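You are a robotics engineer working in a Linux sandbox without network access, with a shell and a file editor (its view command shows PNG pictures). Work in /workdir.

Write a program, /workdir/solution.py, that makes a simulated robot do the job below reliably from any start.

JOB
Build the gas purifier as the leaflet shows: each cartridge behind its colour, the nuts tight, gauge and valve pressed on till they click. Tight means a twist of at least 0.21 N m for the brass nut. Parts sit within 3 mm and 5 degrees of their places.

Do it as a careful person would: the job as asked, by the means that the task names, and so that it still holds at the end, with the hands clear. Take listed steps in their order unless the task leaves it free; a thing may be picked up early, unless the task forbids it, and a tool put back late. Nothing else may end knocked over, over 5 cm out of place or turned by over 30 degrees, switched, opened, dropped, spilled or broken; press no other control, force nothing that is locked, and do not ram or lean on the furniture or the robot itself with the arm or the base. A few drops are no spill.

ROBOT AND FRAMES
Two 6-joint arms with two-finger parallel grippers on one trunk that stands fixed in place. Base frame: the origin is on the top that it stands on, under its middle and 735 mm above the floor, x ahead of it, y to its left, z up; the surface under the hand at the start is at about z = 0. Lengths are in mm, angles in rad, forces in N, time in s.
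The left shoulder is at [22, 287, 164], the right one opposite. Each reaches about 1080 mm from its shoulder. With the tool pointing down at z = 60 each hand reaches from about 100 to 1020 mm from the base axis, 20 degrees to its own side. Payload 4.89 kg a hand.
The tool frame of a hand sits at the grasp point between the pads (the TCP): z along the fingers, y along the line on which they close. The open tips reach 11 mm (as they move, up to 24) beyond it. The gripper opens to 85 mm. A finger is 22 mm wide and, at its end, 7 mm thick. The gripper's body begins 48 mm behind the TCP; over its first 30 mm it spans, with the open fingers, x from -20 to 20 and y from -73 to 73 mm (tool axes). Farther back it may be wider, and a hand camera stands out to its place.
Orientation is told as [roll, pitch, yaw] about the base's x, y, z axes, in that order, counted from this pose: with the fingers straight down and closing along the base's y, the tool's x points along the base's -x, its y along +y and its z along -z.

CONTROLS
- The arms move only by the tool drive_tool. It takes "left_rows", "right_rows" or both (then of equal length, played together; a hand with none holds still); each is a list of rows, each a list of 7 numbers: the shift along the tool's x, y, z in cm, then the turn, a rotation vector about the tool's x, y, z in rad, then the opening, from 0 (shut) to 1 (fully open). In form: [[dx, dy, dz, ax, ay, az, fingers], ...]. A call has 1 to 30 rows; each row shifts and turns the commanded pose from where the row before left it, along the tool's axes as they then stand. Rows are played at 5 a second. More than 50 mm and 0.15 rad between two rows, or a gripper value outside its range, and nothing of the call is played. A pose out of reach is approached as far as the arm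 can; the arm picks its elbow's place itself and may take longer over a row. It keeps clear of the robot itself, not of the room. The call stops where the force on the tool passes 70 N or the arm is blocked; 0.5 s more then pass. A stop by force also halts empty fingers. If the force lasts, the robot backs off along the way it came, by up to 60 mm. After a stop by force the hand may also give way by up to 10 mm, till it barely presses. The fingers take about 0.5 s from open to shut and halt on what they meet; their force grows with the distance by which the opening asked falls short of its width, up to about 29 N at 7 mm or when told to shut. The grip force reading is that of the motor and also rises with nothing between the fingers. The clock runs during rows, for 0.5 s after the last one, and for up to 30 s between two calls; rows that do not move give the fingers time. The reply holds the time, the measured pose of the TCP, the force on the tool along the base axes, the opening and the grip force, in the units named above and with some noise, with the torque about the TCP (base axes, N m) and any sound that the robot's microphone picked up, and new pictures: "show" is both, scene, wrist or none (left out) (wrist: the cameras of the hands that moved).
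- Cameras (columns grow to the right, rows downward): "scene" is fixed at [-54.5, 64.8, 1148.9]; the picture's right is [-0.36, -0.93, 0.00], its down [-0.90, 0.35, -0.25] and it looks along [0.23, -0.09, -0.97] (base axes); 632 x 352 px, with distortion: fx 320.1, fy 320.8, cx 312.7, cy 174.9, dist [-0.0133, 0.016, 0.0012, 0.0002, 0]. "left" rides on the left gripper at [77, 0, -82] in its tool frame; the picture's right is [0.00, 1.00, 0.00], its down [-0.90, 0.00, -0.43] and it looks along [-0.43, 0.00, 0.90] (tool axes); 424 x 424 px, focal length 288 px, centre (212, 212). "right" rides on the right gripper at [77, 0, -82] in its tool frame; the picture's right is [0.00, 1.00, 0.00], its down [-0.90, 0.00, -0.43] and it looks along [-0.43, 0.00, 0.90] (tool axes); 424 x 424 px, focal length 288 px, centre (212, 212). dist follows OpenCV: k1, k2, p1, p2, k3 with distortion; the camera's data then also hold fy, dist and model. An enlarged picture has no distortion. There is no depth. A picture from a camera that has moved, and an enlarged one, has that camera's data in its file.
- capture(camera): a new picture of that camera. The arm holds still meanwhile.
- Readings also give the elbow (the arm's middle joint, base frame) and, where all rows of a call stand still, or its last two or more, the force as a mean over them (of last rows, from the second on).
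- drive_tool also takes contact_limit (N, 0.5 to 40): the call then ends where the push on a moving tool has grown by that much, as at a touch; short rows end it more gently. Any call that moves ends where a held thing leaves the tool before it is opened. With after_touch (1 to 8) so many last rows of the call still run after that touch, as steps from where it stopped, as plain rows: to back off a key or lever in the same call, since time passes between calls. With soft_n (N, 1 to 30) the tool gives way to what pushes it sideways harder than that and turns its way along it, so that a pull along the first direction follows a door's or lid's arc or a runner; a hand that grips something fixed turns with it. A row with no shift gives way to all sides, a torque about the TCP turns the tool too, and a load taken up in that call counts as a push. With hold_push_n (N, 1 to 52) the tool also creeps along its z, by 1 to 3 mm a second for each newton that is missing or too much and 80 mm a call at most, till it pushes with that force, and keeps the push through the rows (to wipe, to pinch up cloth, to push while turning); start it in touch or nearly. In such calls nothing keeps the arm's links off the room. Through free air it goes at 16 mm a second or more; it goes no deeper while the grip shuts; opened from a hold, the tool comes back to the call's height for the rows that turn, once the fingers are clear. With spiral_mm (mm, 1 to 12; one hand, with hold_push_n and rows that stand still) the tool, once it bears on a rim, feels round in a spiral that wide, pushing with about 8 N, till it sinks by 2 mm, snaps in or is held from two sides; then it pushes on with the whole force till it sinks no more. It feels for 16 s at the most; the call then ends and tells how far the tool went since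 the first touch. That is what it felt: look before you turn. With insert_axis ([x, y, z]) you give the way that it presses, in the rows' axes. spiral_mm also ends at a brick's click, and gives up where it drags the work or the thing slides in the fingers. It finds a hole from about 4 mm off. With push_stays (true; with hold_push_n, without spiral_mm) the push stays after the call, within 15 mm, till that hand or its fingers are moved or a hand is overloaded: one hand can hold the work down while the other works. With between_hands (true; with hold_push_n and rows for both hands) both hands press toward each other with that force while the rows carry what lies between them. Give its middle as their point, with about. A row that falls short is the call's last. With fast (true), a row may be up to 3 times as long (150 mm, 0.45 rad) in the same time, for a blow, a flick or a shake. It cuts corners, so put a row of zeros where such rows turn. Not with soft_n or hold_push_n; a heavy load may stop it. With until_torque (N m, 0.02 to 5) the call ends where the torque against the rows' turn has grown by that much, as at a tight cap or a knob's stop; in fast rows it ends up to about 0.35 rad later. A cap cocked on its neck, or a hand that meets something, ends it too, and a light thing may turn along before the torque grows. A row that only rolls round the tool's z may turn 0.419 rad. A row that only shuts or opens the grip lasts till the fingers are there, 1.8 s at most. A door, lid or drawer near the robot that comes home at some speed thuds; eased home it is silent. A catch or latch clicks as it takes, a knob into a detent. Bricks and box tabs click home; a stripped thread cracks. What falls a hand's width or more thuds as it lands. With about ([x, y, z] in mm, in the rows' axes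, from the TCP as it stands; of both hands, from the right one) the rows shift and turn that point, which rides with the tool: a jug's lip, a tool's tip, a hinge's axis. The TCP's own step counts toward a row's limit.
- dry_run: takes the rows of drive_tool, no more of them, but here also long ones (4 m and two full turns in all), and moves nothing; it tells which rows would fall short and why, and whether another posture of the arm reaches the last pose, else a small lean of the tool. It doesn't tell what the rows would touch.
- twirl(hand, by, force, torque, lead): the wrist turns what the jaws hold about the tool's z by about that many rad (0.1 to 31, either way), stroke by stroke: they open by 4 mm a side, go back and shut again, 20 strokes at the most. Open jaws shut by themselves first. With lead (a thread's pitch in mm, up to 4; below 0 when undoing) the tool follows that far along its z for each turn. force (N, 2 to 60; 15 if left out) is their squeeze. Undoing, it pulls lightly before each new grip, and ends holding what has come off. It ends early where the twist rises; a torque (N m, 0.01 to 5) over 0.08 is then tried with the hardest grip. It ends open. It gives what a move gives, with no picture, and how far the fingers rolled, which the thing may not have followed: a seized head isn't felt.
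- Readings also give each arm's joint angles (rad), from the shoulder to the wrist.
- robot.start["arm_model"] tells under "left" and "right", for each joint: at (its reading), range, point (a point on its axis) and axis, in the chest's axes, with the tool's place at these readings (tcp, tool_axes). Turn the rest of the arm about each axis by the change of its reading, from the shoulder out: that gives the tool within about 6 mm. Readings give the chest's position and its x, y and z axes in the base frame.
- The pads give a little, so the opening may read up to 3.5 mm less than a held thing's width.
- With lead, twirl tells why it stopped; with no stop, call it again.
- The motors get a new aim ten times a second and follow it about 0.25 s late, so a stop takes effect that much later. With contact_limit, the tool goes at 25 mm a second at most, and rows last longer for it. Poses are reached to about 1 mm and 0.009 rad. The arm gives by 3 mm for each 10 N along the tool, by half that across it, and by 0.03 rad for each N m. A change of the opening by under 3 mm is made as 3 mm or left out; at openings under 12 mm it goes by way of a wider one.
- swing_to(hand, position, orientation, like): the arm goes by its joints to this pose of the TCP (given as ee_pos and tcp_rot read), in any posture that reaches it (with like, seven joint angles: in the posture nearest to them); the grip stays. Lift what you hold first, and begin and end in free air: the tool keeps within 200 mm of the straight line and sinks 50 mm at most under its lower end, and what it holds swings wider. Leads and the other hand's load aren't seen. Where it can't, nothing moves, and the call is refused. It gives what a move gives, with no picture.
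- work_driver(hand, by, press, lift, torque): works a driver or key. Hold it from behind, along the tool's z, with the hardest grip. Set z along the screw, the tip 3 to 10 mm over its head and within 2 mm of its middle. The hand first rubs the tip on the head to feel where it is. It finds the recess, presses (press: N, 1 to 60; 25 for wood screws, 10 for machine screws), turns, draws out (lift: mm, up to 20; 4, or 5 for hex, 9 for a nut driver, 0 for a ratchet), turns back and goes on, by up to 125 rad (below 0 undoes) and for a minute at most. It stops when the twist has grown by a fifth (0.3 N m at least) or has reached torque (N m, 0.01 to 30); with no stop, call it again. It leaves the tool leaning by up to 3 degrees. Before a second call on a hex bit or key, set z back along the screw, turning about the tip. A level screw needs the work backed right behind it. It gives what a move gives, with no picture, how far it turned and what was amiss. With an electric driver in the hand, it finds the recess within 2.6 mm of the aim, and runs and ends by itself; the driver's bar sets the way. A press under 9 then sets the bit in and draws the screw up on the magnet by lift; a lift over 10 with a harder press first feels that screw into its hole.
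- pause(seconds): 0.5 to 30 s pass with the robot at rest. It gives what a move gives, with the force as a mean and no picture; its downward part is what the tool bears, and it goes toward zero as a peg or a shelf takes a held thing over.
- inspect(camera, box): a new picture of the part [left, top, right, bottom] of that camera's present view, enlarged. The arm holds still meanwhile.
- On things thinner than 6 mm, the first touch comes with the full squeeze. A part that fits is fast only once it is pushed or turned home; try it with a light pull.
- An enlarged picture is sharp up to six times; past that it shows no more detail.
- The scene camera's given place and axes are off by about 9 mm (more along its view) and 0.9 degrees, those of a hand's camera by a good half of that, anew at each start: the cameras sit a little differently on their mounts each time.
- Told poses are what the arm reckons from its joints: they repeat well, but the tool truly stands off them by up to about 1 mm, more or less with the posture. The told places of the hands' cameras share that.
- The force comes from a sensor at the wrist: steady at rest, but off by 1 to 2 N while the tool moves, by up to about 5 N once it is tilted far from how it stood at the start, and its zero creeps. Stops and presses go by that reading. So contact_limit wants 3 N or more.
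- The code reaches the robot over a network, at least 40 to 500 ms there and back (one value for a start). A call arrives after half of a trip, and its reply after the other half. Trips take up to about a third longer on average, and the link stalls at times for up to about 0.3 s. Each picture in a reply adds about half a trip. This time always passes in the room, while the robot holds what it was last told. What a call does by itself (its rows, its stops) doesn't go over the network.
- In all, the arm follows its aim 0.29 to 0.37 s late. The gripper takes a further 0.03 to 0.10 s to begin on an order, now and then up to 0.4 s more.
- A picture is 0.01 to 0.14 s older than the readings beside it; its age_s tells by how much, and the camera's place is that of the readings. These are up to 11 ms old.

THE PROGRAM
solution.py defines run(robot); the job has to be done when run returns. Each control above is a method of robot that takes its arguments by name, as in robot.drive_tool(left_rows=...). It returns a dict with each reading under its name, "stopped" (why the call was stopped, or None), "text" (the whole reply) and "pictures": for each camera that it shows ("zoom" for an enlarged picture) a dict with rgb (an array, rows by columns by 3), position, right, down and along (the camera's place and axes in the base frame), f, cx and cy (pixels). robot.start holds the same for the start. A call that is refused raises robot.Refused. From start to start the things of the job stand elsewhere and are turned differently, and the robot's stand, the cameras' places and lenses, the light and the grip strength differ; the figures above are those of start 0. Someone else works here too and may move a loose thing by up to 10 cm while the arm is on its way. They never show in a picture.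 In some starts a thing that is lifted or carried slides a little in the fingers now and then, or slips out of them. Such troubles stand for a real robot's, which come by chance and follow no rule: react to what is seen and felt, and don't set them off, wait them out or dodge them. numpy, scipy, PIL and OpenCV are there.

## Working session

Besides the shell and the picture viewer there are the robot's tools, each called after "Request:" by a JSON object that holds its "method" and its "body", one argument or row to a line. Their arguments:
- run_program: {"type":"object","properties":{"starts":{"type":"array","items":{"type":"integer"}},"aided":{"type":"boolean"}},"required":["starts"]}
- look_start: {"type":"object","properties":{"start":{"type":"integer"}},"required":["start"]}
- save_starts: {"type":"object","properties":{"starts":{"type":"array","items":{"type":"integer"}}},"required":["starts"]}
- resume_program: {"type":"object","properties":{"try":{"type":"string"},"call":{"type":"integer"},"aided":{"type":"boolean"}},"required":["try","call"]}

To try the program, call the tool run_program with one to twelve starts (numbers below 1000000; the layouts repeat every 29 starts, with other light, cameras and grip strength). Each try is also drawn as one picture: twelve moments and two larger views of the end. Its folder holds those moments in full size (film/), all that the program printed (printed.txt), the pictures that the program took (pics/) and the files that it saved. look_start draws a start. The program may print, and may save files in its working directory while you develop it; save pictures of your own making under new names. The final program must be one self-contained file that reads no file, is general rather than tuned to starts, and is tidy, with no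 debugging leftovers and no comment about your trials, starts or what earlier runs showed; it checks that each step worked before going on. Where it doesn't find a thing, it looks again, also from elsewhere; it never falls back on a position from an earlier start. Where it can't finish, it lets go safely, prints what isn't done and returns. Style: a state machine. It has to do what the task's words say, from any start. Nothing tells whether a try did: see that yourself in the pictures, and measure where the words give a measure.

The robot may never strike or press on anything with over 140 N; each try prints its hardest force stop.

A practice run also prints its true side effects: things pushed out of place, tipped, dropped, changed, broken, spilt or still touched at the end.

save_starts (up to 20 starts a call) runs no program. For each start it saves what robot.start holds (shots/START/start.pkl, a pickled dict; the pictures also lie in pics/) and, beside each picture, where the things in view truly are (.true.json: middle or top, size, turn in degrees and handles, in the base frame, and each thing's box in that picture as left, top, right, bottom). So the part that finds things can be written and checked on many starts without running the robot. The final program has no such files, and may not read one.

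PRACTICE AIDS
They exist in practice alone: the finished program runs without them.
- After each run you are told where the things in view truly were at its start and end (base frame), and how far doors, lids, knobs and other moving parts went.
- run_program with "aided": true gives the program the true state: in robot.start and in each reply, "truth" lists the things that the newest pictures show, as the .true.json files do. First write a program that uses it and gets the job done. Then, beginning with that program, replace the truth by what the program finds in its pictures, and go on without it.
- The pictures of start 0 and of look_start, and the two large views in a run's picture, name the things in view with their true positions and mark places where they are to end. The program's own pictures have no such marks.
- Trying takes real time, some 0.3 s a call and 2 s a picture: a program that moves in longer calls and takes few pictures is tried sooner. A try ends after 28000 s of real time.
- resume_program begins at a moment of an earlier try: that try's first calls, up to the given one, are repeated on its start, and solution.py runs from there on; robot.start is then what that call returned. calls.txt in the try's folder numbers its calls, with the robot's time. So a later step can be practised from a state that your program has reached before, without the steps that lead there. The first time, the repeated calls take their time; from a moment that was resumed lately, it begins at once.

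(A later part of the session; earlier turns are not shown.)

```bash
cd /workdir && cat src/f_cell.py src/d4_finding.py
```

```text
# ---------------------------------------------------------------- the work cell

PICTURE_SIZE, FOCAL = 424, 288.0
OVER_LEAFLETS = 280.0
PARKING_ANGLES = (0.55, 0.0, -0.55, 0.3, -0.3, -1.1, -1.6, 1.1)


def high_pose(inward, lean=0.0, sway=0.0):
    """Joints that hold the hand high over the table, with the arm turned `inward`."""
    return np.array([inward, 0.0, 1.05, 1.05 + lean, np.pi / 2 - sway, 0.0])


def parked(inward):
    """Joints that hold the whole arm up and out of the other one's way."""
    return np.array([inward, 0.0, 0.5, 0.5, np.pi / 2, 0.0])


class Cell:
    """The robot and what is known of the things round it."""

    def __init__(self, robot):
        self.robot, self.readings = robot, robot.start
        self.arms = {hand: Arm(self, hand) for hand in HANDS}
        self.floor = OVER_LEAFLETS
        self.manifold, self.boards = None, []
        self.loose, self.fitted, self.lost, self.look_alikes = [], [], [], []
        self.work_places, self.outposts, self.surroundings = [], [], None
        self.bare_table = None
        self.random = np.random.default_rng(1)

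    def call(self, control, **arguments):
        try:
            reply = getattr(self.robot, control)(**arguments)
        except self.robot.Refused as refusal:
            raise Trouble(f"{control} was refused: {refusal}") from refusal
        if "left_ee_pos" in reply:
            self.readings = reply
        return reply

    def fixed(self):
        return self.boards + ([] if self.manifold is None else self.manifold.solids) + self.fitted

    def obstacles(self, ignore=()):
        things = self.fixed() + self.loose + self.lost + self.look_alikes + [self.surroundings]
        return [thing for thing in things if thing is not None and thing not in ignore]

    @contextmanager
    def supposing(self, part, moved=None):
        """For a moment, takes it that the part were moved there, or gone."""
        loose = self.loose
        self.loose = [other for other in loose if other is not part] + ([moved] if moved else [])
        try:
            yield
        finally:
            self.loose = loose

    def missing(self):
        """The kinds of the parts whose places are not known."""
        kinds = list(ALL_PARTS)
        for part in self.loose + self.fitted:
            kinds.remove(part.kind)
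        return kinds

    def lose(self, part):
        """Notes that a part is not where it was; its last place is still kept clear."""
        self.loose = [other for other in self.loose if other is not part]
        self.lost.append(part)

    def add_found(self, part):
        alike = [other for other in self.lost if other.kind is part.kind]
        if alike:
            self.lost.remove(min(alike, key=lambda other: flat_distance(other.middle, part.middle)))
        self.loose.append(part)
        self.widen_work_area([part.middle])

    def recheck(self, view):
        """Gives up the loose parts that this view would show well, but does not."""
        for part in list(self.loose):
            usable = view.without(in_front_of(view, part, self.fixed() + self.loose))
            _, score, shown = best_shift(view, usable, part, 8)
            if score < NO_LIKENESS and min(shown, likeness_in(view, usable, part, NO_SHIFT)[1][0]) > 0.5:
                self.lose(part)

    def sight_missing(self, views, dismissed, grid, least):
        return sight_parts(views, self.missing(), self.loose + self.look_alikes + dismissed, self.fixed(), grid, least)

    def widen_work_area(self, places):
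        """Lets the hands come down round these places, but not on the way to one that lies far out."""
        for place in places:
            far_out = self.surroundings and self.surroundings.distance(place) < 0
            (self.outposts if far_out else self.work_places).append(place)
        feet = [arm.kinematics.foot for arm in self.arms.values()]
        self.surroundings = Surroundings(self.work_places, feet, self.outposts)

    def map_bare_table(self, views):
        """Notes, for each place on the table, how far it is from anything that is not bare table."""
        bare, seen = 0.0, 0.3
        for view in views:
            pixels = view.project(WORK_GRID)
            usable = view.sample(view.without(self.fixed() + self.loose), pixels)
            bare, seen = bare + usable * view.sample(view.colour("table"), pixels), seen + usable
        known = np.any([part.distance(WORK_GRID) < 25 for part in self.loose] + [bare > 0.6 * seen], 0)
        self.bare_table = GRID_STEP * ndimage.distance_transform_edt(known)

    # -- looking

    def look(self, arm, points=None):
        """A new view from this hand, enlarged round `points` if they are given."""
        if points is None:
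            picture = self.call("capture", camera=arm.name)["pictures"][arm.name]
        else:
            local = ((points - arm.position) @ arm.axes - CAMERA_PLACE) @ CAMERA_AXES
            pixels = np.clip(PICTURE_SIZE / 2 + FOCAL * local[:, :2] / np.maximum(local[:, 2:], 20), 0, PICTURE_SIZE)
            half = int(np.clip(np.ptp(pixels, axis=0).max() / 2 + 24, 36, PICTURE_SIZE / 2))
            x, y = np.clip((pixels.min(0) + pixels.max(0)) / 2, half, PICTURE_SIZE - half).astype(int).tolist()
            picture = self.call("inspect", camera=arm.name, box=[x - half, y - half, x + half, y + half])
            picture = picture["pictures"]["zoom"]
        return View(picture, arm, self.robot_balls(arm))

    def robot_balls(self, arm):
        """All of the robot that may show in this hand's pictures; only fingers can hide a held part."""
        own, other = (a.kinematics.balls(a.joints, hand_balls(a.opening)) for a in (arm, self.arms[OTHER[arm.name]]))
        fingers = own.pop("hand") + [0, 0, 0, 1.0]
        rest = NO_LOAD if arm.held else np.vstack([*own.values(), *other.values(), MAST_BALLS])
        return np.vstack([fingers, rest + [0, 0, 0, 7.0]])

    def vantages(self, arm, target, distances, earlier, front=None):
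        """Joints from which the camera has a free sight of `target`, the least like the earlier views first.

        With `front`, the camera is on that side of the target."""
        count, draw = 500, self.random.uniform
        axes = np.array([tool_axes(*pair) for pair in zip(draw(-np.pi, np.pi, count), draw(-0.8, 0.6, count))])
        aims = unit(np.column_stack([draw(-0.15, 0.15, count), draw(-0.3, 0.0, count), np.ones(count)]))
        sights = np.einsum("nij,nj->ni", axes, aims @ CAMERA_AXES.T)
        ranges = draw(*distances, count)
        cameras = target - ranges[:, None] * sights
        joints = arm.kinematics.inverse(cameras - axes @ CAMERA_PLACE, axes)
        if front is not None:
            joints[sights @ front > -0.45] = np.nan
        free = arm.clearance(joints, floor=OVER_PARTS) > 15
        joints, axes, sights, ranges = joints[free], axes[free], sights[free], ranges[free]
        if not len(joints):
            return joints
        steps = np.linspace(20, 260, 25)
        lines = target - steps[:, None] * sights[:, None]
        own, other = arm.kinematics.balls(joints, NO_LOAD), self.arms[OTHER[arm.name]]
        links = np.concatenate([own["post"], own["shoulder"], own["upper"]], 1)
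        things = [thing for thing in self.fixed() + self.loose + MAST if thing.distance(target) > 0]
        things.append(Balls(np.vstack(list(other.kinematics.balls(other.joints, NO_LOAD).values()))))
        gaps = np.minimum(np.min([thing.distance(lines) for thing in things], 0) + 15,
                          (np.linalg.norm(lines[:, :, None] - links[:, None, :, :3], axis=-1)
                           - links[:, None, :, 3]).min(2))
        novelty = np.ones(len(joints))
        for view in earlier:
            if view.arm is arm:
                novelty = np.minimum(novelty, np.linalg.norm(sights - unit(target - view.place), axis=1)
                                     + 0.3 * np.linalg.norm(axes[..., 1] - view.tool_axes[:, 1], axis=1)
                                     + np.maximum(np.linalg.norm(target - view.place) - distances[1], 0) / 300)
        merit = (novelty + 0.04 * np.minimum(gaps.min(1), 25) - ranges / 1000
                 - 0.03 * np.abs(joints - arm.joints).max(1))
        order = np.argsort(-merit)
        return joints[order[gaps.min(1)[order] > 15]]

    def go_to_see(self, arm, target, distances, earlier, front=None):
        """Brings the hand's camera to a new place from which `target` shows; False if there is none."""
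        self.park(self.arms[OTHER[arm.name]])
        for joints in self.vantages(arm, target, distances, earlier, front)[:3]:
            if arm.route(joints) is not None:
                arm.travel(joints)
                return True
        return False

    def reach(self, arm, joints):
        """Takes the arm to these joints, with the other one parked to let it; False if it cannot."""
        other = self.arms[OTHER[arm.name]]
        for parking in self.parkings(other):
            if arm.route(joints, other_joints=parking) is not None:
                self.park(other, parking)
                arm.travel(joints)
                return True
        return False

    def parkings(self, arm):
        """The parked postures that the arm can get to, the nearest first."""
        now = arm.joints[0]
        for inward in [now] + [angle for angle in PARKING_ANGLES if abs(angle - now) > 0.1]:
            if np.abs(arm.joints - parked(inward)).max() < 0.05 or arm.route(parked(inward)) is not None:
                yield parked(inward)

    def park(self, arm, joints=None):
        joints = next(self.parkings(arm), None) if joints is None else joints
        if joints is None:
            raise Trouble(f"the {arm.name} arm cannot get out of the way")
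        if np.abs(arm.joints - joints).max() > 0.05:
            arm.travel(joints)


# ---------------------------------------------------------------- finding parts

GRID_STEP = 4.0
WIDE_GRID = np.moveaxis(np.mgrid[-100:1060:GRID_STEP, -1280:1280:GRID_STEP, 0:1], 0, -1)[:, :, 0]
WORK_GRID = WIDE_GRID[:, np.abs(WIDE_GRID[0, :, 1] + GRID_STEP / 2) < 760]
NO_SHIFT = np.zeros((1, 3))
GOOD_LIKENESS, FAINT_LIKENESS, NO_LIKENESS = 0.5, 0.27, 0.1


def likeness_in(view, usable, part, shifts):
    """How like the part each shifted place looks, from -1 to 1, and how much of it shows."""
    sight = part.middle - view.place
    if sight @ view.axes[:, 2] < 0.55 * np.linalg.norm(sight):
        return np.zeros(len(shifts)), np.zeros(len(shifts))
    spacing = max(part.kind.radius / 5, 3.0)
    half = int(np.hypot(part.kind.radius, part.kind.height / 2) / spacing) + 5
    steps = np.arange(-half, half + 1) * spacing
    first, second = across(unit(sight))
    screen = part.middle + steps[:, None, None] * first + steps[None, :, None] * second
    colours = part.colours_along(view.place, screen.reshape(-1, 3) - view.place).reshape(screen.shape[:2])
    inside = colours != ""
    off = ndimage.distance_transform_edt(~inside)
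    round_it = (off > 1.5) & (off < 3.2)
    colours[round_it] = "table"
    if not part.upright:
        inside &= ~np.isin(colours, ("steel", "dial"))
    agreeing, shown = np.zeros((2, 2, len(shifts)))
    for colour in np.unique(colours[inside | round_it]):
        pixels = view.project(screen[colours == colour] + shifts[:, None])
        weights = view.sample(usable, pixels)
        agreeing[int(colour == "table")] += dot(weights, view.sample(view.colour(colour), pixels))
        shown[int(colour == "table")] += weights.sum(1)
    share = shown[0] / max(inside.sum(), 1) * shown[1] / round_it.sum()
    return (agreeing / np.maximum(shown, 1e-6)).sum(0) - 1, share / max(view.pixel_size(part.middle), 1.0)


def likeness(masked_views, part, shifts=NO_SHIFT):
    scores, weights = np.moveaxis([likeness_in(view, usable, part, shifts) for view, usable in masked_views], 1, 0)
    return (scores * weights).sum(0) / (weights.sum(0) + 0.15)


def colour_spots(masked_views, colour, points, count):
    """The points of a level grid where the views agree most on a patch of this colour."""
    total, weight = 0.0, 0.3
    for view, usable in masked_views:
        pixels = view.project(points)
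        seen = view.sample(usable, pixels)
        found = seen * view.sample(view.colour(colour), pixels)
        near, wide = (cv2.blur(found, (n, n)) / (cv2.blur(seen, (n, n)) + 1e-3) for n in (5, 25))
        total, weight = total + seen * (near - wide), weight + seen
    evidence = cv2.GaussianBlur(total / weight, (0, 0), 1.0)
    peaks = (evidence == ndimage.maximum_filter(evidence, 9)) & (evidence > 0.12)
    return points[peaks][np.argsort(-evidence[peaks])[:count]]


def settle_on(masked_views, kind, spot, axis):
    """The part at rest with this axis where it is most like the views, near a `spot` of its colour; and how like."""
    part = Part.resting(kind, spot, axis)
    part.foot = part.foot + (spot - part.mark) * [1, 1, 0]
    steps = np.array([[x, y, 0.0] for x in range(-2, 3) for y in range(-2, 3)])
    for size in (kind.height / 12, kind.height / 24, 1.5):
        scores = likeness(masked_views, part, size * steps)
        part.foot = part.foot + size * steps[scores.argmax()]
        if scores.max() < 0.15:
            break
    return part, scores.max()


def rests_of(kind):
    """The ways a part can rest: groups of axes, each with a handicap for being unusual."""
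    yaws = np.arange(0, np.pi if kind.ends_alike else 2 * np.pi, np.pi / 8)
    unusual = 0.3 if kind is GAUGE else 0.1
    lying = [([np.cos(pitch) * heading(yaw) + np.sin(pitch) * UP for yaw in yaws], 0.0 if kind is VALVE else unusual)
             for pitch in kind.pitches]
    return [([UP], 0.0)] + lying + ([] if kind.ends_alike else [([-UP], unusual)])


def sight_parts(views, kinds, known, fixed, grid=WORK_GRID, least=GOOD_LIKENESS):
    """Finds as many of these kinds of part as the views show on the grid, clear of the `known` parts."""
    masked_views = [(view, view.without(fixed + known)) for view in views]
    guesses = []
    for kind in dict.fromkeys(kinds):
        for axes, handicap in rests_of(kind):
            sample, face = Part.resting(kind, np.zeros(3), axes[0]), kind.drums[-1].face
            colour, z = (face, kind.height) if face and sample.upright else (kind.marker.colour, sample.mark[2])
            for spot in colour_spots(masked_views, colour, grid + z * UP, kinds.count(kind) + 9):
                shown = [likeness_in(*pair, Part.resting(kind, spot, axes[0]), NO_SHIFT)[1][0] for pair in masked_views]
                best_views = [masked_views[k] for k in np.argsort(shown)[-5:]]
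                part, score = max((settle_on(best_views, kind, spot, axis) for axis in axes), key=itemgetter(1))
                guesses.append((score - handicap, part))
    found, wanted = [], list(kinds)
    for score, part in sorted(guesses, key=lambda guess: -guess[0]):
        core = np.array([part.at(part.kind.height * share) for share in (0.2, 0.5, 0.8)])
        free = all(thing.distance(core).min() > 0.5 * part.kind.radius for thing in fixed + known + found)
        if score > least and free and part.kind in wanted:
            wanted.remove(part.kind)
            found.append(part)
    return found


# ---------------------------------------------------------------- measuring parts

GOOD_EDGES, PLAIN_EDGES = 0.35, 0.8


def frame_of(axis):
    return np.column_stack([*across(axis), axis])


def in_front_of(view, part, things):
    """Those of the things that hide some of the part."""
    starts = part.corners()[::2, None]
    lines = starts + np.linspace(0.02, 1, 40)[:, None] ** 2 * (view.place - starts)
    return [thing for thing in things if thing is not part and thing.distance(lines).min() < 0]


def best_shift(view, usable, part, within):
    """The level shift that makes the part most like the view, that likeness, and how much shows there."""
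    steps = np.arange(-within, within + 1, 2.0)
    shifts = np.array([[x, y, 0.0] for x in steps for y in steps])
    scores, shown = likeness_in(view, usable, part, shifts)
    best = np.argmax(scores * shown / (shown + 0.15) - 0.002 * np.linalg.norm(shifts, axis=1))
    return shifts[best], scores[best], shown[best]


def fit_part(view, usable, kind, pose_of, spread):
    """The part whose edges fit best as `pose_of` varies from zero, and the share of them that agree."""
    start = np.zeros(len(spread))
    first_axis = pose_of(start)[1]

    def frame(values):
        foot, axis = pose_of(values)
        return foot, turn_between(first_axis, axis) @ frame_of(first_axis)

    reaches = np.maximum(np.geomspace(3.0, 0.9, 5) / view.pixel_size(pose_of(start)[0]), np.linspace(3, 2, 5))
    values, share = fit_pose([view], lambda eye: part_edges(kind, eye), frame, start, np.array(spread), reaches,
                             usable)
    return Part(kind, *pose_of(values)), share


def fit_resting(view, usable, part, within, more_starts=6):
    """The best fit of the part as it rests within that distance of where it was, or None; and its merit."""
    shift, score, shown = best_shift(view, usable, part, within)
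    best, best_share = None, max(GOOD_EDGES, 0.55 - score / 2)
    for start in [shift, np.zeros(3)] + [shift + 3.5 * heading(k * np.pi / 3) for k in range(more_starts)]:
        def pose_of(values):
            axis = yawed(values[2]) @ part.axis
            return part.middle + start + [*values[:2], 0.0] - axis * part.kind.height / 2, axis

        found, share = fit_part(view, usable, part.kind, pose_of, [5.0, 5.0, 0.3])
        if share > best_share and shown > 0.1:
            best, best_share = found, 1.1 * share
    return best, best_share


def fit_each_rest(view, usable, guess):
    """For each way that the part can rest, the best fit near the guess, or None, and its merit."""
    for axes, _ in rests_of(guess.kind):
        spot = view.on_level(view.project(guess.mark), Part.resting(guess.kind, guess.mark, axes[0]).mark[2])
        parts = [settle_on([(view, usable)], guess.kind, (spot + guess.mark) / 2, axis) for axis in axes]
        likeliest, most = max(parts, key=itemgetter(1))
        fits = [fit_resting(view, usable, part, 8, 0) for part, score in parts if score >= most - 0.2]
        fits.append(fit_resting(view, usable, max(fits, key=itemgetter(1))[0] or likeliest, 8))
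        yield max((fit for fit in fits if fit[0]), key=itemgetter(1), default=(None, 0.0))


def identify(views, guess, others):
    """The part near the guess as two of these close views agree that it rests, or None."""
    sightings = [fit_each_rest(view, view.without(in_front_of(view, guess, others)), guess) for view in views]
    best, best_merit = None, 0.0
    for fits in zip(*sightings):
        fits = sorted((fit for fit in fits if fit[0]), key=itemgetter(1), reverse=True)
        merits = [merit for part, merit in fits if np.linalg.norm(part.middle - fits[0][0].middle) < 7]
        if len(merits) > 1 and sum(merits) > best_merit:
            best, best_merit = fits[0][0], sum(merits)
    return best


def measure_resting(view, part, others, within):
    """The part as a view from near by shows it within that distance of where it was, or None.

    An enlarged view also tells if it rests in another way than was thought."""
    usable = view.without(in_front_of(view, part, others))
    found, merit = fit_resting(view, usable, part, within)
    if found and merit < PLAIN_EDGES and view.focal > 1.5 * FOCAL:
        return max([(found, 1.3 * merit), *fit_each_rest(view, usable, part)], key=itemgetter(1))[0]
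    return found


def measure_seated(view, part, others):
    """The part as the view shows it on its rod or port, higher or lower than it should be, or None."""
    usable = view.without(in_front_of(view, part, others))
    rises = np.arange(-4, 19, 1.0)
    scores, shown = likeness_in(view, usable, part, rises[:, None] * UP)
    best, best_share = None, GOOD_EDGES
    for rise in {0.0, rises[scores.argmax()]}:
        found, share = fit_part(view, usable, part.kind, lambda v: (part.at(rise) + v, UP), [0.15, 0.15, 5.0])
        if share > best_share:
            best, best_share = found, share
    return best


class Grip:
    """A held part and its edges just as they showed when it was taken, in the tool frame."""

    def __init__(self, view, held):
        self.held, frame = held, frame_of(held.axis)
        model = part_edges(held.kind, ((view.place - view.tool_place) @ view.tool_axes - held.foot) @ frame)
        model = Edges(held.foot + model.points @ frame.T, model.tangents @ frame.T, model.outward @ frame.T,
                      model.inside)
        sighting = sight_edges(view, model, view.tool_place, view.tool_axes, 1.3 / view.pixel_size(view.tool_place))
        self.edges = sighting.edges
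        depths = (view.tool_place + self.edges.points @ view.tool_axes.T - view.place) @ view.axes[:, 2:]
        self.edges.points = (view.place + depths * view.rays(sighting.pixels) - view.tool_place) @ view.tool_axes

    def measure(self, view):
        """The part as it lies between the pads now, having slid down or swung, or None."""
        down, pivot = unit(-UP @ view.tool_axes * [1, 0, 1]), self.held.at(self.held.kind.band.mean())

        def motion(values):
            swing = turn([0.0, values[2], 0.0])
            return pivot - swing @ pivot + values[0] * down + values[1] * np.cross(down, [0.0, 1.0, 0.0]), swing

        def pose_of(values):
            shift, swing = motion(values)
            return view.tool_place + view.tool_axes @ shift, view.tool_axes @ swing

        reaches = np.maximum(np.geomspace(1.6, 0.3, 5) / view.pixel_size(view.tool_place), 2.0)
        sight = unit(view.tool_place + view.tool_axes @ pivot - view.place)
        plainness = min(2.5 * (1 - sight[2] ** 2), 1.0) + 0.02
        best, best_merit = None, 0.0
        for slid, swung in product(np.arange(-3.0, 25.0, 3.0), (0.0, -0.12, 0.12)):
            values, share = fit_pose([view], lambda eye: self.edges, pose_of, np.array([slid, 0.0, swung]),
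                                     np.array([3.0 * plainness, 0.15, 0.02]), reaches)
            merit = share / (1 + 0.3 * step_up(abs(values[0]), 1, 3) + 0.4 * step_up(abs(values[2]), 0.03, 0.08))
            if share > GOOD_EDGES and merit > best_merit:
                best, best_merit = self.held.out_of(*motion(values)), merit
        return best
```

```bash
cd /workdir && cat src/g_plan.py
```

```text
# ---------------------------------------------------------------- planning the handling

PAD_HALF_WIDTH, PAD_LENGTH, OVER_TABLE = 11.0, 37.0, 2.5
AMPLE_ROOM, FAIR_ROOM, SCANT_ROOM = 10.0, 6.0, 2.5
HOVER_MORE, OVER_PIN = 55.0, 25.0
AMPLE_SLACK, SCANT_SLACK = 22.0, 11.0
ALL_YAWS = np.arange(24) * np.pi / 12
FITTING_LEANS = (0.0, -0.25, 0.25, -0.5, 0.5)
LYING_LEANS = (0.0, -0.4, 0.4, -0.8)
STEEP_LEANS, MORE_LEANS = (-0.75, -1.0), (-0.9, -1.1, -1.2, -0.65, 0.65, 0.8)


@dataclass(eq=False)
class Seat:
    """A place on the manifold for one part: on the rod or port at `spot`."""
    kind: Kind
    spot: tuple
    done: bool = False


@dataclass
class Stance:
    """A pose of the tool at a part's place, the fingers' opening there, and the straight way out of it."""
    position: np.ndarray
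    axes: np.ndarray
    opening: float
    way: np.ndarray
    clear: float
    far: float
    room: float = 0.0

    def backed(self, distance):
        return self.position + distance * self.way

    def far_joints(self, arm):
        return arm.kinematics.inverse(self.backed(self.far), self.axes)


@dataclass
class Plan:
    """How one arm takes a part to its seat or, with no seat, to a better place on the table."""
    arm: Arm
    parking: np.ndarray
    part: Part
    hold: Part
    pick: Stance
    place: Stance
    seat: Seat = None

    @property
    def room(self):
        return min(self.pick.room, self.place.room)

    @property
    def outcome(self):
        return self.hold.out_of(self.place.position, self.place.axes)


def finger_tips(opening):
    return np.array([[x, 0.0, tip_reach(opening)] for x in (-PAD_HALF_WIDTH, PAD_HALF_WIDTH)])


def hold_for(part, axes, leans):
    """The part in the tool frame, as much on the pads as the table allows at each of these leans."""
    kind, tips = part.kind, finger_tips(2 * part.kind.radius)
    hold = Part(kind, -kind.band.mean() * (part.axis @ axes), part.axis @ axes)
    shifts = np.array([[x, 0.0, z] for x in np.arange(-14, 14.5) for z in np.arange(-5, 40, 0.5)])
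    band = hold.foot + kind.band[:, None] * hold.axis + shifts[:, None]
    depth = np.minimum(PAD_HALF_WIDTH - np.abs(band[..., 0]),
                       PAD_LENGTH / 2 - np.abs(band[..., 2] - tips[0, 2] + PAD_LENGTH / 2))
    on_pads = step_up(depth, 0.0, 1.5).mean(1)
    for lean in leans:
        up = tool_axes(0.0, lean)[2]
        on_pads *= (tips @ up).min() - (hold.corners() @ up).min() - shifts @ up >= OVER_TABLE
    best = np.argmax(on_pads - 0.006 * np.abs(shifts[:, 0]) + 0.001 * shifts[:, 2])
    hold.foot = hold.foot + shifts[best]
    return hold if on_pads[best] > 0.45 else None


def either_end(part):
    return [part, part.reversed()] if part.lying and part.kind.ends_alike else [part]


def best_of(plans, enough=AMPLE_ROOM):
    """The first plan with enough room, or else the roomiest, or None."""
    best = None
    for plan in plans:
        if best is None or plan.room > best.room:
            best = plan
        if best.room >= enough:
            break
    return best


class Planner:
    """Finds grasps and ways for the cell as it stands now.

    A thorough one tries more turns of the tool, and opens the fingers less."""

    def __init__(self, cell, shunned, thorough=False):
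        self.cell, self.shunned, self.thorough = cell, shunned, thorough
        self.yaws = np.arange(72) * np.pi / 36 if thorough else ALL_YAWS
        self.leans = FITTING_LEANS + STEEP_LEANS + (MORE_LEANS if thorough else ())
        self.known_parkings, self.known_fits, self.known_outcomes = {}, {}, {}

    def crews(self):
        """Each arm with each parked posture of the other."""
        for hand in ("right", "left"):
            if hand not in self.known_parkings:
                self.known_parkings[hand] = list(self.cell.parkings(self.cell.arms[OTHER[hand]]))
            for parking in self.known_parkings[hand]:
                yield self.cell.arms[hand], parking

    def stances(self, arm, parking, hold, poses, ignore, lift=None):
        """The stances that put the held part's foot as in `poses` (foot, tool axes), the best first."""
        options, corners, tips = [], hold.corners(), finger_tips(30)
        opening = 2 * hold.kind.radius + (SCANT_SLACK if self.thorough else AMPLE_SLACK)
        for foot, axes in poses:
            for way in [UP] + ([-axes[:, 2]] if lift is None and axes[2, 2] > -0.99 else []):
                clear = (corners @ (way @ axes)).max() - (tips @ (way @ axes)).min() + 12
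                far = max(lift or 0.0, clear + HOVER_MORE)
                options.append(Stance(foot - axes @ hold.foot, axes, opening, way, clear, far))
        places = np.array([option.backed(np.linspace(0, option.far, 5)[:, None]) for option in options])
        turns = np.array([[option.axes] * 5 for option in options])
        joints = arm.kinematics.inverse(places, turns)
        joints[np.ptp(joints[..., 5], axis=1) > 2] = np.nan
        joints[np.isnan(joints).any((1, 2))] = np.nan
        rooms = arm.clearance(joints.reshape(-1, 6), hand_balls(opening), ignore, parking, None)
        rooms = rooms.reshape(len(options), -1).min(1)
        if lift is None and rooms.max() >= SCANT_ROOM:
            rooms = np.minimum(rooms, self.load_room(hold, places, turns, ignore))
        for option, room in zip(options, rooms):
            failures = sum(hand == arm.name and np.linalg.norm(option.position - position) < 30
                           and np.abs(option.axes - axes).max() < 0.3 for hand, position, axes in self.shunned)
            option.room = min(room, SCANT_ROOM + 0.75 - 0.5 * failures) if failures else room
        rooms = np.array([option.room for option in options])
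        merit = np.minimum(rooms, 25) - np.nan_to_num(np.abs(joints[:, 0, 5] - arm.joints[5]) + np.abs(joints[:, 0, 5]))
        return [options[k] for k in np.argsort(-merit) if rooms[k] >= SCANT_ROOM]

    def load_room(self, hold, places, turns, ignore):
        """Room round the held part on its way up; it need not have more than where it rests."""
        load = hold.balls()
        centres = places[:, :, None] + np.einsum("...ij,nj->...ni", turns, load[:, :3])
        balls = np.concatenate([centres, np.broadcast_to(load[:, 3:], centres.shape[:-1] + (1,))], -1)
        gaps = least_gap(MAST + self.cell.obstacles(ignore), [balls.reshape(-1, len(load), 4)]).reshape(len(places), -1)
        return np.where(gaps < gaps[:, :1] - 2, gaps, np.inf).min(1)

    def stack_at(self, seat):
        """The seat's rod or port and the parts that are on it."""
        pin = self.cell.manifold.pins[seat.spot]
        return [pin] + [part for part in self.cell.fitted if flat_distance(part.foot, pin.place) < 10]

    def fit_stances(self, arm, parking, hold, lean, seat):
        key = (arm.name, parking[0], lean, seat)
        if key not in self.known_fits:
            foot = self.cell.manifold.point([*seat.spot, seat.kind.seat], arm.name)
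            stack = self.stack_at(seat)
            self.known_fits[key] = self.stances(arm, parking, hold, [(foot, tool_axes(yaw, lean)) for yaw in self.yaws],
                                                stack, stack[0].top - seat.kind.seat + OVER_PIN)
        return self.known_fits[key]

    @staticmethod
    def gets_to(arm, parking, pick):
        """Whether the arm has a free way to the part."""
        return arm.route(pick.far_joints(arm), riding=riding_balls(pick.opening), other_joints=parking) is not None

    @staticmethod
    def gets_on(plan):
        """Whether the arm has a free way on with the part."""
        arm, riding = plan.arm, riding_balls(2 * plan.part.kind.radius, plan.hold)
        return arm.route(plan.place.far_joints(arm), plan.pick.far_joints(arm), riding=riding, ignore=[plan.part],
                         other_joints=plan.parking) is not None

    def fits(self, part, seat):
        """Plans that take the part straight to its seat. What is screwed or pressed is held upright."""
        if not part.upright:
            return
        for lean in (0.0,) if part.kind in FASTENERS else FITTING_LEANS:
            hold = hold_for(part, tool_axes(0.0, lean), [lean])
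            for arm, parking in self.crews() if hold else ():
                places = self.fit_stances(arm, parking, hold, lean, seat)
                poses = [(part.foot, tool_axes(yaw, lean)) for yaw in self.yaws]
                picks = self.stances(arm, parking, hold, poses, [part]) if places else []
                plans = (Plan(arm, parking, part, hold, pick, place, seat) for pick, place in zip(picks[:3], places * 3)
                         if self.gets_to(arm, parking, pick))
                yield from islice(filter(self.gets_on, plans), 1)

    def free_spots(self, part):
        """Places on the bare table that are well clear of everything, the handiest first."""
        spots = WORK_GRID[::5, ::5] + 15 * UP
        inside = ConvexHull(np.array(self.cell.work_places)[:, :2]).equations
        bases = [Post(arm.kinematics.foot, 190.0, 100.0) for arm in self.cell.arms.values()]
        gaps = np.min([thing.distance(spots) for thing in self.cell.obstacles([part]) + MAST + bases], 0)
        gaps = np.minimum(gaps, self.cell.bare_table[::5, ::5] + 25) - part.kind.radius
        free = (gaps > 45) & ((spots[..., :2] @ inside[:, :2].T + inside[:, 2]).max(-1) < 30)
        away = np.linalg.norm(spots - at_height(part.middle, 15), axis=-1)
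        free &= (away > 50) | (not part.upright)
        cost = away - 4 * np.minimum(gaps, 90)
        chosen = []
        for spot in spots[free][np.argsort(cost[free])]:
            if all(flat_distance(spot, other) > 55 for other in chosen):
                chosen.append(spot)
        return chosen

    def handy_spots(self, part, seat):
        """The free spots at which an arm that reaches the seat can take the part upright, and its room at the seat."""
        spots, handy, seat_room = self.free_spots(part)[:40], set(), 0.0
        hold = hold_for(Part.resting(part.kind, np.zeros(3), UP), tool_axes(0.0), [0.0])
        poses = [(at_height(spot, 0), tool_axes(yaw)) for spot in spots for yaw in ALL_YAWS[1::6]]
        for hand in HANDS if spots else ():
            for arm, parking in self.crews():
                places = self.fit_stances(arm, parking, hold, 0.0, seat) if arm.name == hand else []
                if places and self.gets_to(arm, parking, places[0]):
                    picks = [s for s in self.stances(arm, parking, hold, poses, [part]) if s.room >= 1.5 * AMPLE_ROOM]
                    handy |= {k for k, spot in enumerate(spots) for s in picks if flat_distance(s.position, spot) < 20}
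                    seat_room = max(seat_room, places[0].room)
                    break
        return [spots[k] for k in sorted(handy)], seat_room

    def rightings(self, part):
        """Ways to turn the part toward upright: the part from the end it is taken by, tool yaws, and two leans."""
        swings = []
        for taken in either_end(part):
            yaw, rise = np.arctan2(taken.axis[1], taken.axis[0]), np.arccos(taken.axis[2])
            swings += ([(taken, [yaw], rise), (taken, [yaw + np.pi], -rise)] if part.lying
                       else [(taken, self.yaws, np.pi / 2), (taken, self.yaws, -np.pi / 2)])
        return [(taken, yaws, *(lean, lean - abs(swing))[::-int(np.sign(swing))])
                for lean in (0.55, 0.4, 0.7) for taken, yaws, swing in swings]

    def shifts(self, part):
        """Ways to move the part as it rests, told like the rightings."""
        if not part.lying:
            return [(part, self.yaws, lean, lean) for lean in self.leans]
        yaw = np.arctan2(part.axis[1], part.axis[0])
        return [(taken, [way], lean, lean) for lean in LYING_LEANS for taken in either_end(part)
                for way in (yaw, yaw + np.pi)]

    def moves(self, part, ways, spots, helps):
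        """Plans that take the part in one of these ways and set it down on one of the spots so that it `helps`."""
        for taken, yaws, lean, last_lean in ways if spots else ():
            hold = hold_for(taken, tool_axes(yaws[0], lean), [lean, last_lean])
            for arm, parking in self.crews() if hold else ():
                poses = [(taken.foot, tool_axes(yaw, lean)) for yaw in yaws]
                picks = [pick for pick in self.stances(arm, parking, hold, poses, [part])[:3]
                         if self.gets_to(arm, parking, pick)]
                plans = (Plan(arm, parking, part, hold, picks[0], place)
                         for place in self.rests(arm, parking, part, hold, last_lean, spots)) if picks else ()
                yield from islice((plan for plan in islice(plans, 24) if helps(plan) and self.gets_on(plan)), 1)

    def rests(self, arm, parking, part, hold, lean, spots):
        """Stances that set the held part down on the spots: a few for each, ample room first."""
        scant = []
        for spot in spots:
            poses = [(Part.resting(part.kind, spot, axes @ hold.axis).foot, axes)
                     for axes in (tool_axes(yaw, lean) for yaw in ALL_YAWS[::2])]
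            places = [place for place in self.stances(arm, parking, hold, poses, [part]) if place.way is UP]
            for place in places[:6 if hold.out_of(*poses[0]).lying else 1]:
                if place.room >= AMPLE_ROOM:
                    yield place
                else:
                    scant.append(place)
        yield from scant

    def pick_anew(self, plan, axes):
        """The plan's grasp at its part's present place, with the tool's axes as given, or None."""
        picks = self.stances(plan.arm, plan.parking, plan.hold, [(plan.part.foot, axes)], [plan.part])
        return next((pick for pick in picks if pick.way @ plan.pick.way > 0.99), None)

    def put_back(self, plan):
        """A plan that sets the part in the hand down as it rested before, on its old place or a free one, or None."""
        arm, part, pick = plan.arm, plan.part, plan.pick
        hold, lean = part.into(pick.position, pick.axes), -np.arcsin(pick.axes[2, 0])
        for place in islice(self.rests(arm, plan.parking, part, hold, lean, [part.middle] + self.free_spots(part)), 30):
            if arm.route(place.far_joints(arm)) is not None:
                return Plan(arm, plan.parking, part, hold, pick, place)
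        return None

    def afterwards(self, move, question):
        """The answer of a planner for the cell as the move would leave it."""
        key = (move.part, question, *np.round([*move.outcome.foot, *10 * move.outcome.axis]))
        if key not in self.known_outcomes:
            moved = move.outcome.settled()
            with self.cell.supposing(move.part, moved):
                self.known_outcomes[key] = question(Planner(self.cell, self.shunned), moved)
        return self.known_outcomes[key]

    def relay(self, part, seat):
        """A move after which the part is easy to fit, or nearer to upright, or easier to set upright; or None."""
        def fits_next(planner, moved):
            return not moved.upright or planner.fit_room(moved, seat) >= min(AMPLE_ROOM, seat_room - 1)

        def rights_next(planner, moved):
            return any(move.room >= better for move in planner.moves(moved, planner.rightings(moved), spots[:6], bool))

        spots, seat_room = self.handy_spots(part, seat)
        ways = self.shifts(part) if part.upright else self.rightings(part)
        direct = best_of(self.moves(part, ways, spots, lambda move: self.afterwards(move, fits_next)))
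        if part.upright or (direct and direct.room >= FAIR_ROOM):
            return direct
        better = direct.room + 4 if direct else 0.0
        shift = best_of(self.moves(part, self.shifts(part), spots, lambda move: self.afterwards(move, rights_next)))
        return shift if shift and shift.room >= better else direct

    def clearings(self, pairs):
        """Moves that take away another part that bars the way to one of these parts or seats."""
        def unbarred(planner, _=None):
            return any(planner.fit_room(part, seat) > 0 or (not part.upright and planner.relay(part, seat))
                       for part, seat in pairs if part in self.cell.loose)

        places = [part.middle for part, _ in pairs] + [self.stack_at(seat)[0].place for _, seat in pairs]
        places += [arm.kinematics.foot for arm in self.cell.arms.values()]
        gaps = {other: min(flat_distance(other.middle, place) for place in places) for other in self.cell.loose}
        for other in sorted(gaps, key=gaps.get):
            with self.cell.supposing(other):
                bars = gaps[other] < 260 and unbarred(Planner(self.cell, self.shunned))
            if bars:
                yield from self.moves(other, self.shifts(other), self.free_spots(other),
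                                      lambda move: self.afterwards(move, unbarred))

    def fit_room(self, part, seat):
        plan = best_of(self.fits(part, seat))
        return plan.room if plan else 0.0

    def next_plan(self, seats):
        """The best next move toward filling one of these seats, or None."""
        pairs = [(part, seat) for seat in seats for part in self.cell.loose if part.kind is seat.kind]
        first_pairs = list({part: seat for part, seat in reversed(pairs)}.items())
        plan = best_of(plan for pair in first_pairs for plan in self.fits(*pair))
        if plan is None or plan.pick.room < AMPLE_ROOM:
            move = best_of(filter(None, (self.relay(*pair) for pair in first_pairs)))
            if move and (plan is None or move.room > plan.room + 4):
                return move
        return plan or best_of(self.clearings(first_pairs))
```

```bash
cd /workdir && cat src/e_motion.py src/b_space.py
```

```text
# ---------------------------------------------------------------- moving

NO_LOAD = np.zeros((0, 4))
LINK_HULL = {"post": 6.0, "shoulder": 22.0, "upper": 28.0, "fore": 16.0, "wrist": 6.0, "hand": 0.0}
JAW_HULL = 22.0
ROW_SHIFT, ROW_TURN, ROWS_PER_CALL = 45.0, 0.14, 30
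TRAVEL_ROOM = 20.0
OVER_PARTS = 112.0
TOUCH = 5.0


def pose_line(position, axes, to_position, to_axes, count):
    """`count` poses on the straight way from one pose to another, the last included."""
    share = np.arange(1, count + 1)[:, None] / count
    return position + share * (to_position - position), axes @ turn(share * rotvec_of(axes.T @ to_axes))


def riding_balls(opening, held=None):
    """The hand, and the part that it holds, as balls in the tool frame."""
    return np.vstack([hand_balls(opening), NO_LOAD if held is None else held.balls()])


class Arm:
    """One arm: its latest readings, the part that it holds (in the tool frame), and its moves."""

    def __init__(self, cell, name):
        self.cell, self.name = cell, name
        start = cell.robot.start
        self.kinematics = Kinematics(start["arm_model"][name], start["chest position"])
        self.asked_opening = FULL_OPENING
        self.held = None
        self.mount_error = np.zeros(6)
        self.turning_range = [-np.pi, np.pi]

    def reading(self, key):
        return np.array(self.cell.readings[f"{self.name}_{key}"], float)

    @property
    def position(self):
        return self.reading("ee_pos")

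    @property
    def axes(self):
        return Rotation.from_euler("xyz", self.reading("tcp_rot")).as_matrix() @ DOWN

    @property
    def joints(self):
        return self.reading("joint angles")[ARM_JOINTS]

    @property
    def opening(self):
        return float(np.clip(self.reading("opening"), 0, FULL_OPENING))

    def grips(self, kind):
        return -4.0 < self.opening - 2 * kind.radius < 2.0

    def carried(self):
        """The held part in the base frame."""
        return self.held.out_of(self.position, self.axes)

    def riding_balls(self):
        return riding_balls(self.opening, self.held)

    def hull(self, joints, riding):
        """The arm's groups of balls, grown to the size with which the links meet things."""
        groups = self.kinematics.balls(joints, riding)
        return {name: balls + [0, 0, 0, LINK_HULL[name]] for name, balls in groups.items()}

    def clearance(self, joints, riding=None, ignore=(), other_joints=None, floor=0.0):
        """Room left round the arm at each of these joint readings; below zero is a collision.

        With no `floor`, the fingers and what they hold may come down to the table."""
        joints, riding = np.atleast_2d(joints), self.riding_balls() if riding is None else riding
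        room = np.full(len(joints), -np.inf)
        valid = (joints[:, 0] > self.turning_range[0]) & (joints[:, 0] < self.turning_range[1])
        if not valid.any():
            return room
        groups = self.hull(joints[valid], riding)
        other = self.cell.arms[OTHER[self.name]]
        partner = other.hull(other.joints if other_joints is None else other_joints, other.riding_balls())
        things = MAST + [BENCH, Balls(np.vstack(list(partner.values())))] + self.cell.obstacles(ignore)
        post, upper, fore, wrist, hand = (groups[name] for name in ("post", "upper", "fore", "wrist", "hand"))
        trunk = np.concatenate([post, groups["shoulder"], upper[:, :10]], 1)
        low = np.concatenate([fore, wrist, hand[:, :BULKY_BALLS if floor is None else None]], 1)
        gaps = [least_gap(things, [upper[:, 3:], fore[:, :6], fore[:, 6:], wrist, hand[:, :4], hand[:, 4:]]),
                (low[..., 2] - low[..., 3]).min(1) - max(floor or 0.0, self.cell.floor)]
        # The robot knows these gaps exactly, so a few millimetres are as good as ample room.
        for exact in (least_gap(things, [groups["shoulder"], upper[:, :3]]), mutual_gap(fore[:, 4:], post),
                      mutual_gap(np.concatenate([wrist, hand[:, :4], hand[:, HAND_BALLS:]], 1), trunk),
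                      mutual_gap(hand[:, 4:HAND_BALLS], trunk) - JAW_HULL):
            gaps.append(5.0 * exact)
        room[valid] = np.min(gaps, 0)
        return room

    # -- planning

    def straight(self, joints, position, axes=None):
        """The joints along a straight move of the tool from where `joints` put it."""
        start, start_axes = self.kinematics.forward(joints)
        axes = start_axes if axes is None else axes
        count = max(np.linalg.norm(position - start) / 15, np.linalg.norm(rotvec_of(start_axes.T @ axes)) / 0.1)
        return self.kinematics.inverse(*pose_line(start, start_axes, position, axes, int(count) + 1))

    def sweep(self, joints, goal):
        count = int(np.abs((goal - joints) * [3.0, 2.5, 2.0, 1.2, 1.0, 0.6]).max() / 0.06) + 1
        return np.linspace(joints, goal, count + 1)[1:]

    def route_over(self, start, goal, height, via=None):
        """Up to `height`, across by the joints (by way of `via`), and down to the goal."""
        ends = []
        for joints in (start, goal):
            position = self.kinematics.forward(joints)[0]
            rise = self.straight(joints, at_height(position, height)) if position[2] < height - 1 else NO_LOAD
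            if np.isnan(rise).any():
                return None
            ends.append(np.array([joints, *rise]))
        stops = [ends[0][-1], ends[1][-1]] if via is None else [ends[0][-1], via, ends[1][-1]]
        legs = [ends[0][1:]] + [self.sweep(a, b) for a, b in zip(stops, stops[1:])] + [ends[1][-2::-1]]
        return [leg for leg in legs if len(leg)]

    def can_turn(self, start, goal, ignore):
        """Whether the shoulder, which nothing can lift, passes over everything as the first joint turns."""
        joints = np.linspace([start, 0, 0, 0, 0, 0], [goal, 0, 0, 0, 0, 0], 20)
        balls = self.hull(joints, NO_LOAD)["shoulder"]
        room = np.min([(thing.distance(balls[..., :3]) - balls[..., 3]).min(1)
                       for thing in [BENCH] + self.cell.obstacles(ignore)], 0)
        return room.min() > min(room[0] - 0.3, 0.0)

    def route(self, goal, start=None, **around):
        """The lowest way to the goal that passes over all loose parts with room to spare, or None.

        It comes as legs of joint readings. Room may be short only while leaving or arriving."""
        start = self.joints if start is None else start
        if self.clearance(goal, **around)[0] < 0 or not self.can_turn(start[0], goal[0], around.get("ignore", ())):
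            return None
        riding = around.get("riding", self.riding_balls())
        hang = max((riding[:, 3] - riding[:, :3] @ self.kinematics.forward(q)[1][2]).max() for q in (start, goal))
        trials = [(OVER_PARTS + hang + more, None) for more in (0, 35, 70, 120, 190, 280, 380)] + [(0.0, None)]
        random = np.random.default_rng(0)
        for _ in range(40):
            via = (start + goal) / 2 + random.normal(0, [0.5, 0.35, 0.35, 0.0, 0.0, 0.5])
            via[3] = via[1] + via[2]
            inside = (via > self.kinematics.limits[:, 0] + 0.1) & (via < self.kinematics.limits[:, 1] - 0.1)
            if inside.all() and self.kinematics.forward(via)[0][2] > OVER_PARTS + hang:
                trials.append((random.choice([0.0, 330.0, 420.0]), via))
        best, best_room, least = None, 3.0, min(self.clearance(start, **around)[0], 0.0)
        for height, via in trials:
            legs = self.route_over(start, goal, height, via)
            if legs is None:
                continue
            if self.clearance(np.vstack(legs)[3:-3:4], **around).min(initial=0.0) < least - 15:
                continue
            room = self.clearance(np.vstack([start, *legs]), **around)
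            ends = np.minimum(np.maximum.accumulate(room), np.maximum.accumulate(room[::-1])[::-1])
            tightest = room[room < ends - 1.5].min(initial=np.inf)
            if tightest >= TRAVEL_ROOM:
                return legs
            if tightest > best_room:
                best, best_room = legs, tightest
        return best

    # -- driving

    def rows_through(self, positions, orientations):
        rows, position, axes = [], self.position, self.axes
        for to_position, to_axes in zip(positions, orientations):
            rows.append([*(axes.T @ (to_position - position) / 10), *rotvec_of(axes.T @ to_axes),
                         self.asked_opening / FULL_OPENING])
            position, axes = to_position, to_axes
        return np.array(rows).tolist()

    def play(self, rows, **options):
        """Plays rows; gives the reply of the last call, or of the one that was stopped."""
        for first in range(0, len(rows), ROWS_PER_CALL):
            reply = self.cell.call("drive_tool", **{f"{self.name}_rows": rows[first:first + ROWS_PER_CALL]},
                                   **options)
            if self.held and self.asked_opening == 0 and not self.grips(self.held.kind):
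                raise Trouble(f"the {self.held.kind.name} slipped out of the fingers")
            if reply["stopped"]:
                break
        return reply

    def follow(self, legs):
        positions, orientations = [self.position], [self.axes]
        for leg in legs:
            places, turns = self.kinematics.forward(leg)
            for k in range(len(leg)):
                if (k == len(leg) - 1 or np.linalg.norm(places[k + 1] - positions[-1]) > ROW_SHIFT
                        or np.linalg.norm(rotvec_of(orientations[-1].T @ turns[k + 1])) > ROW_TURN):
                    positions.append(places[k])
                    orientations.append(turns[k])
        return self.play(self.rows_through(positions[1:], orientations[1:]))

    def travel(self, goal):
        """Goes to these joint readings by a free way."""
        for _ in range(3):
            start, legs = self.joints, self.route(goal)
            if legs is None:
                raise Trouble(f"the {self.name} arm finds no free way")
            stopped = self.follow(legs)["stopped"]
            if stopped:
                self.back_off(np.vstack([start, *legs]), "upper arm" in stopped)
                raise Trouble(f"the {self.name} arm was stopped: {stopped}")
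            if np.abs(self.joints - goal).max() < 0.05:
                return
        raise Trouble(f"the {self.name} arm falls short of its aim")

    def back_off(self, path, for_good):
        """Goes back a little along the path on which the arm was stopped; `for_good`, it never turns so far again."""
        stop = self.joints
        reached = int(np.abs(path - stop).max(1).argmin())
        self.follow([path[max(reached - 12, 0):reached + 1][::-1]])
        if for_good and abs(stop[0] - self.joints[0]) > 0.05:
            self.turning_range[int(stop[0] > self.joints[0])] = (stop[0] + self.joints[0]) / 2

    def move(self, position, axes=None, step=ROW_SHIFT, **options):
        """Moves the tool in a straight line, `step` mm a row at most."""
        axes = self.axes if axes is None else axes
        count = max(np.linalg.norm(position - self.position) / step,
                    np.linalg.norm(rotvec_of(self.axes.T @ axes)) / ROW_TURN)
        return self.play(self.rows_through(*pose_line(self.position, self.axes, position, axes, int(count) + 1)),
                         **options)

    def settle(self, position, axes, point=np.zeros(3)):
        """Moves to a pose and corrects it until this point of the tool frame is on its mark."""
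        for _ in range(4):
            self.go(position, axes)
            miss = np.linalg.norm(self.position + self.axes @ point - position - axes @ point)
            if miss < 0.6 and np.linalg.norm(rotvec_of(axes.T @ self.axes)) < 0.012:
                return

    def go(self, position, axes=None):
        """A straight move through free air."""
        stopped = self.move(position, axes, 30.0)["stopped"]
        if stopped or np.linalg.norm(self.position - position) > 5:
            raise Trouble(f"the {self.name} arm did not reach its aim: {stopped or 'it fell short'}")

    def feel(self, way, expected, beyond, step=1.5):
        """Moves along `way` until a touch, slowly near the `expected` distance; tells whether there was one."""
        gone = [step]
        while gone[-1] < expected + beyond:
            gone.append(gone[-1] + (5.0 if 10 < gone[-1] < expected - 15 else step))
        gone[-1] = max(expected + beyond, 0.0)
        rows = self.rows_through([self.position + far * way for far in gone], [self.axes] * len(gone))
        return bool(self.play(rows, contact_limit=TOUCH)["stopped"])

    def push(self, force, **options):
        """Pushes straight down with this force; gives the reply."""
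        return self.play(self.rows_through([self.position] * 10, [self.axes] * 10), hold_push_n=force, **options)

    def free_roll(self, most):
        """How far the tool can roll about its own z, up to `most`, which tells the way."""
        rolls = np.linspace(0, most, 9)
        joints = self.joints + rolls[1:, None] * np.eye(6)[5]
        free = (np.abs(joints[:, 5]) < self.kinematics.limits[5, 1] - 0.1) & (
            self.clearance(joints, hand_balls(self.opening), floor=None) > 0)
        return float(rolls[np.argmin(np.append(free, False))])

    def roll(self, angle, **options):
        count = int(abs(angle) / 0.2) + 1
        return self.play([[0.0] * 5 + [angle / count, self.asked_opening / FULL_OPENING]] * count, **options)

    def set_opening(self, opening):
        self.asked_opening = float(np.clip(opening, 0, FULL_OPENING))
        return self.play([[0.0] * 6 + [self.asked_opening / FULL_OPENING]])


# ---------------------------------------------------------------- obstacles

def corner_distance(first, second):
    """Signed distance to a solid from the signed distances to two of its faces at right angles."""
    return np.hypot(np.maximum(first, 0), np.maximum(second, 0)) + np.minimum(np.maximum(first, second), 0)


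@dataclass(eq=False)
class Post:
    """An upright cylinder."""
    place: np.ndarray
    radius: float
    top: float

    def distance(self, p):
        side = np.hypot(p[..., 0] - self.place[0], p[..., 1] - self.place[1]) - self.radius
        over = p[..., 2] - self.top
        return corner_distance(side, over)

    def corners(self):
        return np.array([at_height(self.place, z) + 1.1 * self.radius * heading(k * np.pi / 4)
                         for k in range(8) for z in (0.0, self.top)])


@dataclass(eq=False)
class Bar:
    """A cylinder with round ends."""
    start: np.ndarray
    end: np.ndarray
    radius: float

    def distance(self, p):
        way = self.end - self.start
        share = np.clip((p - self.start) @ way / (way @ way), 0, 1)
        return np.linalg.norm(p - self.start - share[..., None] * way, axis=-1) - self.radius


@dataclass(eq=False)
class Box:
    centre: np.ndarray
    axes: np.ndarray
    half: np.ndarray

    def distance(self, p):
        beyond = np.abs((p - self.centre) @ self.axes) - self.half
        return np.linalg.norm(np.maximum(beyond, 0), axis=-1) + np.minimum(beyond.max(-1), 0)

    def corners(self):
        signs = np.array([[x, y, z] for x in (-1, 1) for y in (-1, 1) for z in (-1, 1)])
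        return self.centre + (signs * self.half) @ self.axes.T


@dataclass(eq=False)
class Balls:
    balls: np.ndarray

    def distance(self, p):
        flat = p.reshape(-1, 3)
        squares = (flat ** 2).sum(1)[:, None] - 2 * flat @ self.balls[:, :3].T + (self.balls[:, :3] ** 2).sum(1)
        return (np.sqrt(np.maximum(squares, 0)) - self.balls[:, 3]).min(1).reshape(p.shape[:-1])


class Surroundings:
    """All that lies well beyond the work places, the arms' feet and the outposts; other things may stand there."""
    HEIGHT = 265.0

    def __init__(self, places, feet, outposts):
        self.sides = ConvexHull([(place + margin * heading(k * np.pi / 6))[:2] for k in range(12)
                                 for group, margin in ((places, 195.0), (feet, 290.0)) for place in group]).equations
        self.outposts = list(outposts)

    def distance(self, p):
        side = -(p[..., :2] @ self.sides[:, :2].T + self.sides[:, 2]).max(-1)
        for place in self.outposts:
            side = np.maximum(side, 240.0 - np.hypot(p[..., 0] - place[0], p[..., 1] - place[1]))
        return corner_distance(side, p[..., 2] - self.HEIGHT)


FAR_ENOUGH = 40.0


def least_gap(things, groups):
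    """For each pose, the least gap between the things and these groups of balls [pose, ball, 4]."""
    centres = np.stack([balls[..., :3].mean(1) for balls in groups])
    sizes = np.stack([(np.linalg.norm(balls[..., :3] - centre[:, None], axis=-1) + balls[..., 3]).max(1)
                      for balls, centre in zip(groups, centres)])
    gaps = np.full(len(groups[0]), FAR_ENOUGH)
    for thing in things:
        for balls, near in zip(groups, thing.distance(centres) - sizes < gaps):
            if near.any():
                gaps[near] = np.minimum(gaps[near], (thing.distance(balls[near, :, :3]) - balls[near, :, 3]).min(1))
    return gaps


def mutual_gap(first, second):
    """For each pose, the least gap between two groups of balls."""
    a, b = first[..., :3], second[..., :3]
    squares = dot(a, a)[:, :, None] - 2 * a @ b.swapaxes(1, 2) + dot(b, b)[:, None]
    return (np.sqrt(np.maximum(squares, 0)) - first[:, :, None, 3] - second[:, None, :, 3]).min((1, 2))


MAST = [Post(np.zeros(2), 50.0, 100.0),
        Box(np.array([-20.0, 0.0, 107.0]), np.eye(3), np.array([104.0, 28.0, 14.0])),
        Bar(np.array([0.0, 0.0, 110.0]), np.array([-170.0, 0.0, 860.0]), 20.0),
        Box(np.array([-160.0, 0.0, 880.0]), np.eye(3), np.array([110.0, 100.0, 80.0]))]
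MAST_BALLS = np.vstack([balls_along(MAST[2].start, MAST[2].end, 22, 30), balls_along(20 * UP, 80 * UP, 56, 3),
                        balls_along(np.array([-105.0, 0.0, 107.0]), np.array([65.0, 0.0, 107.0]), 36, 8)])

# A taller bench stands behind the table on the left, so nothing swings out over that edge low down.
BENCH = Box(np.array([-597.0, 1075.0, 0.0]), np.eye(3), np.array([500.0, 750.0, 190.0]))
```

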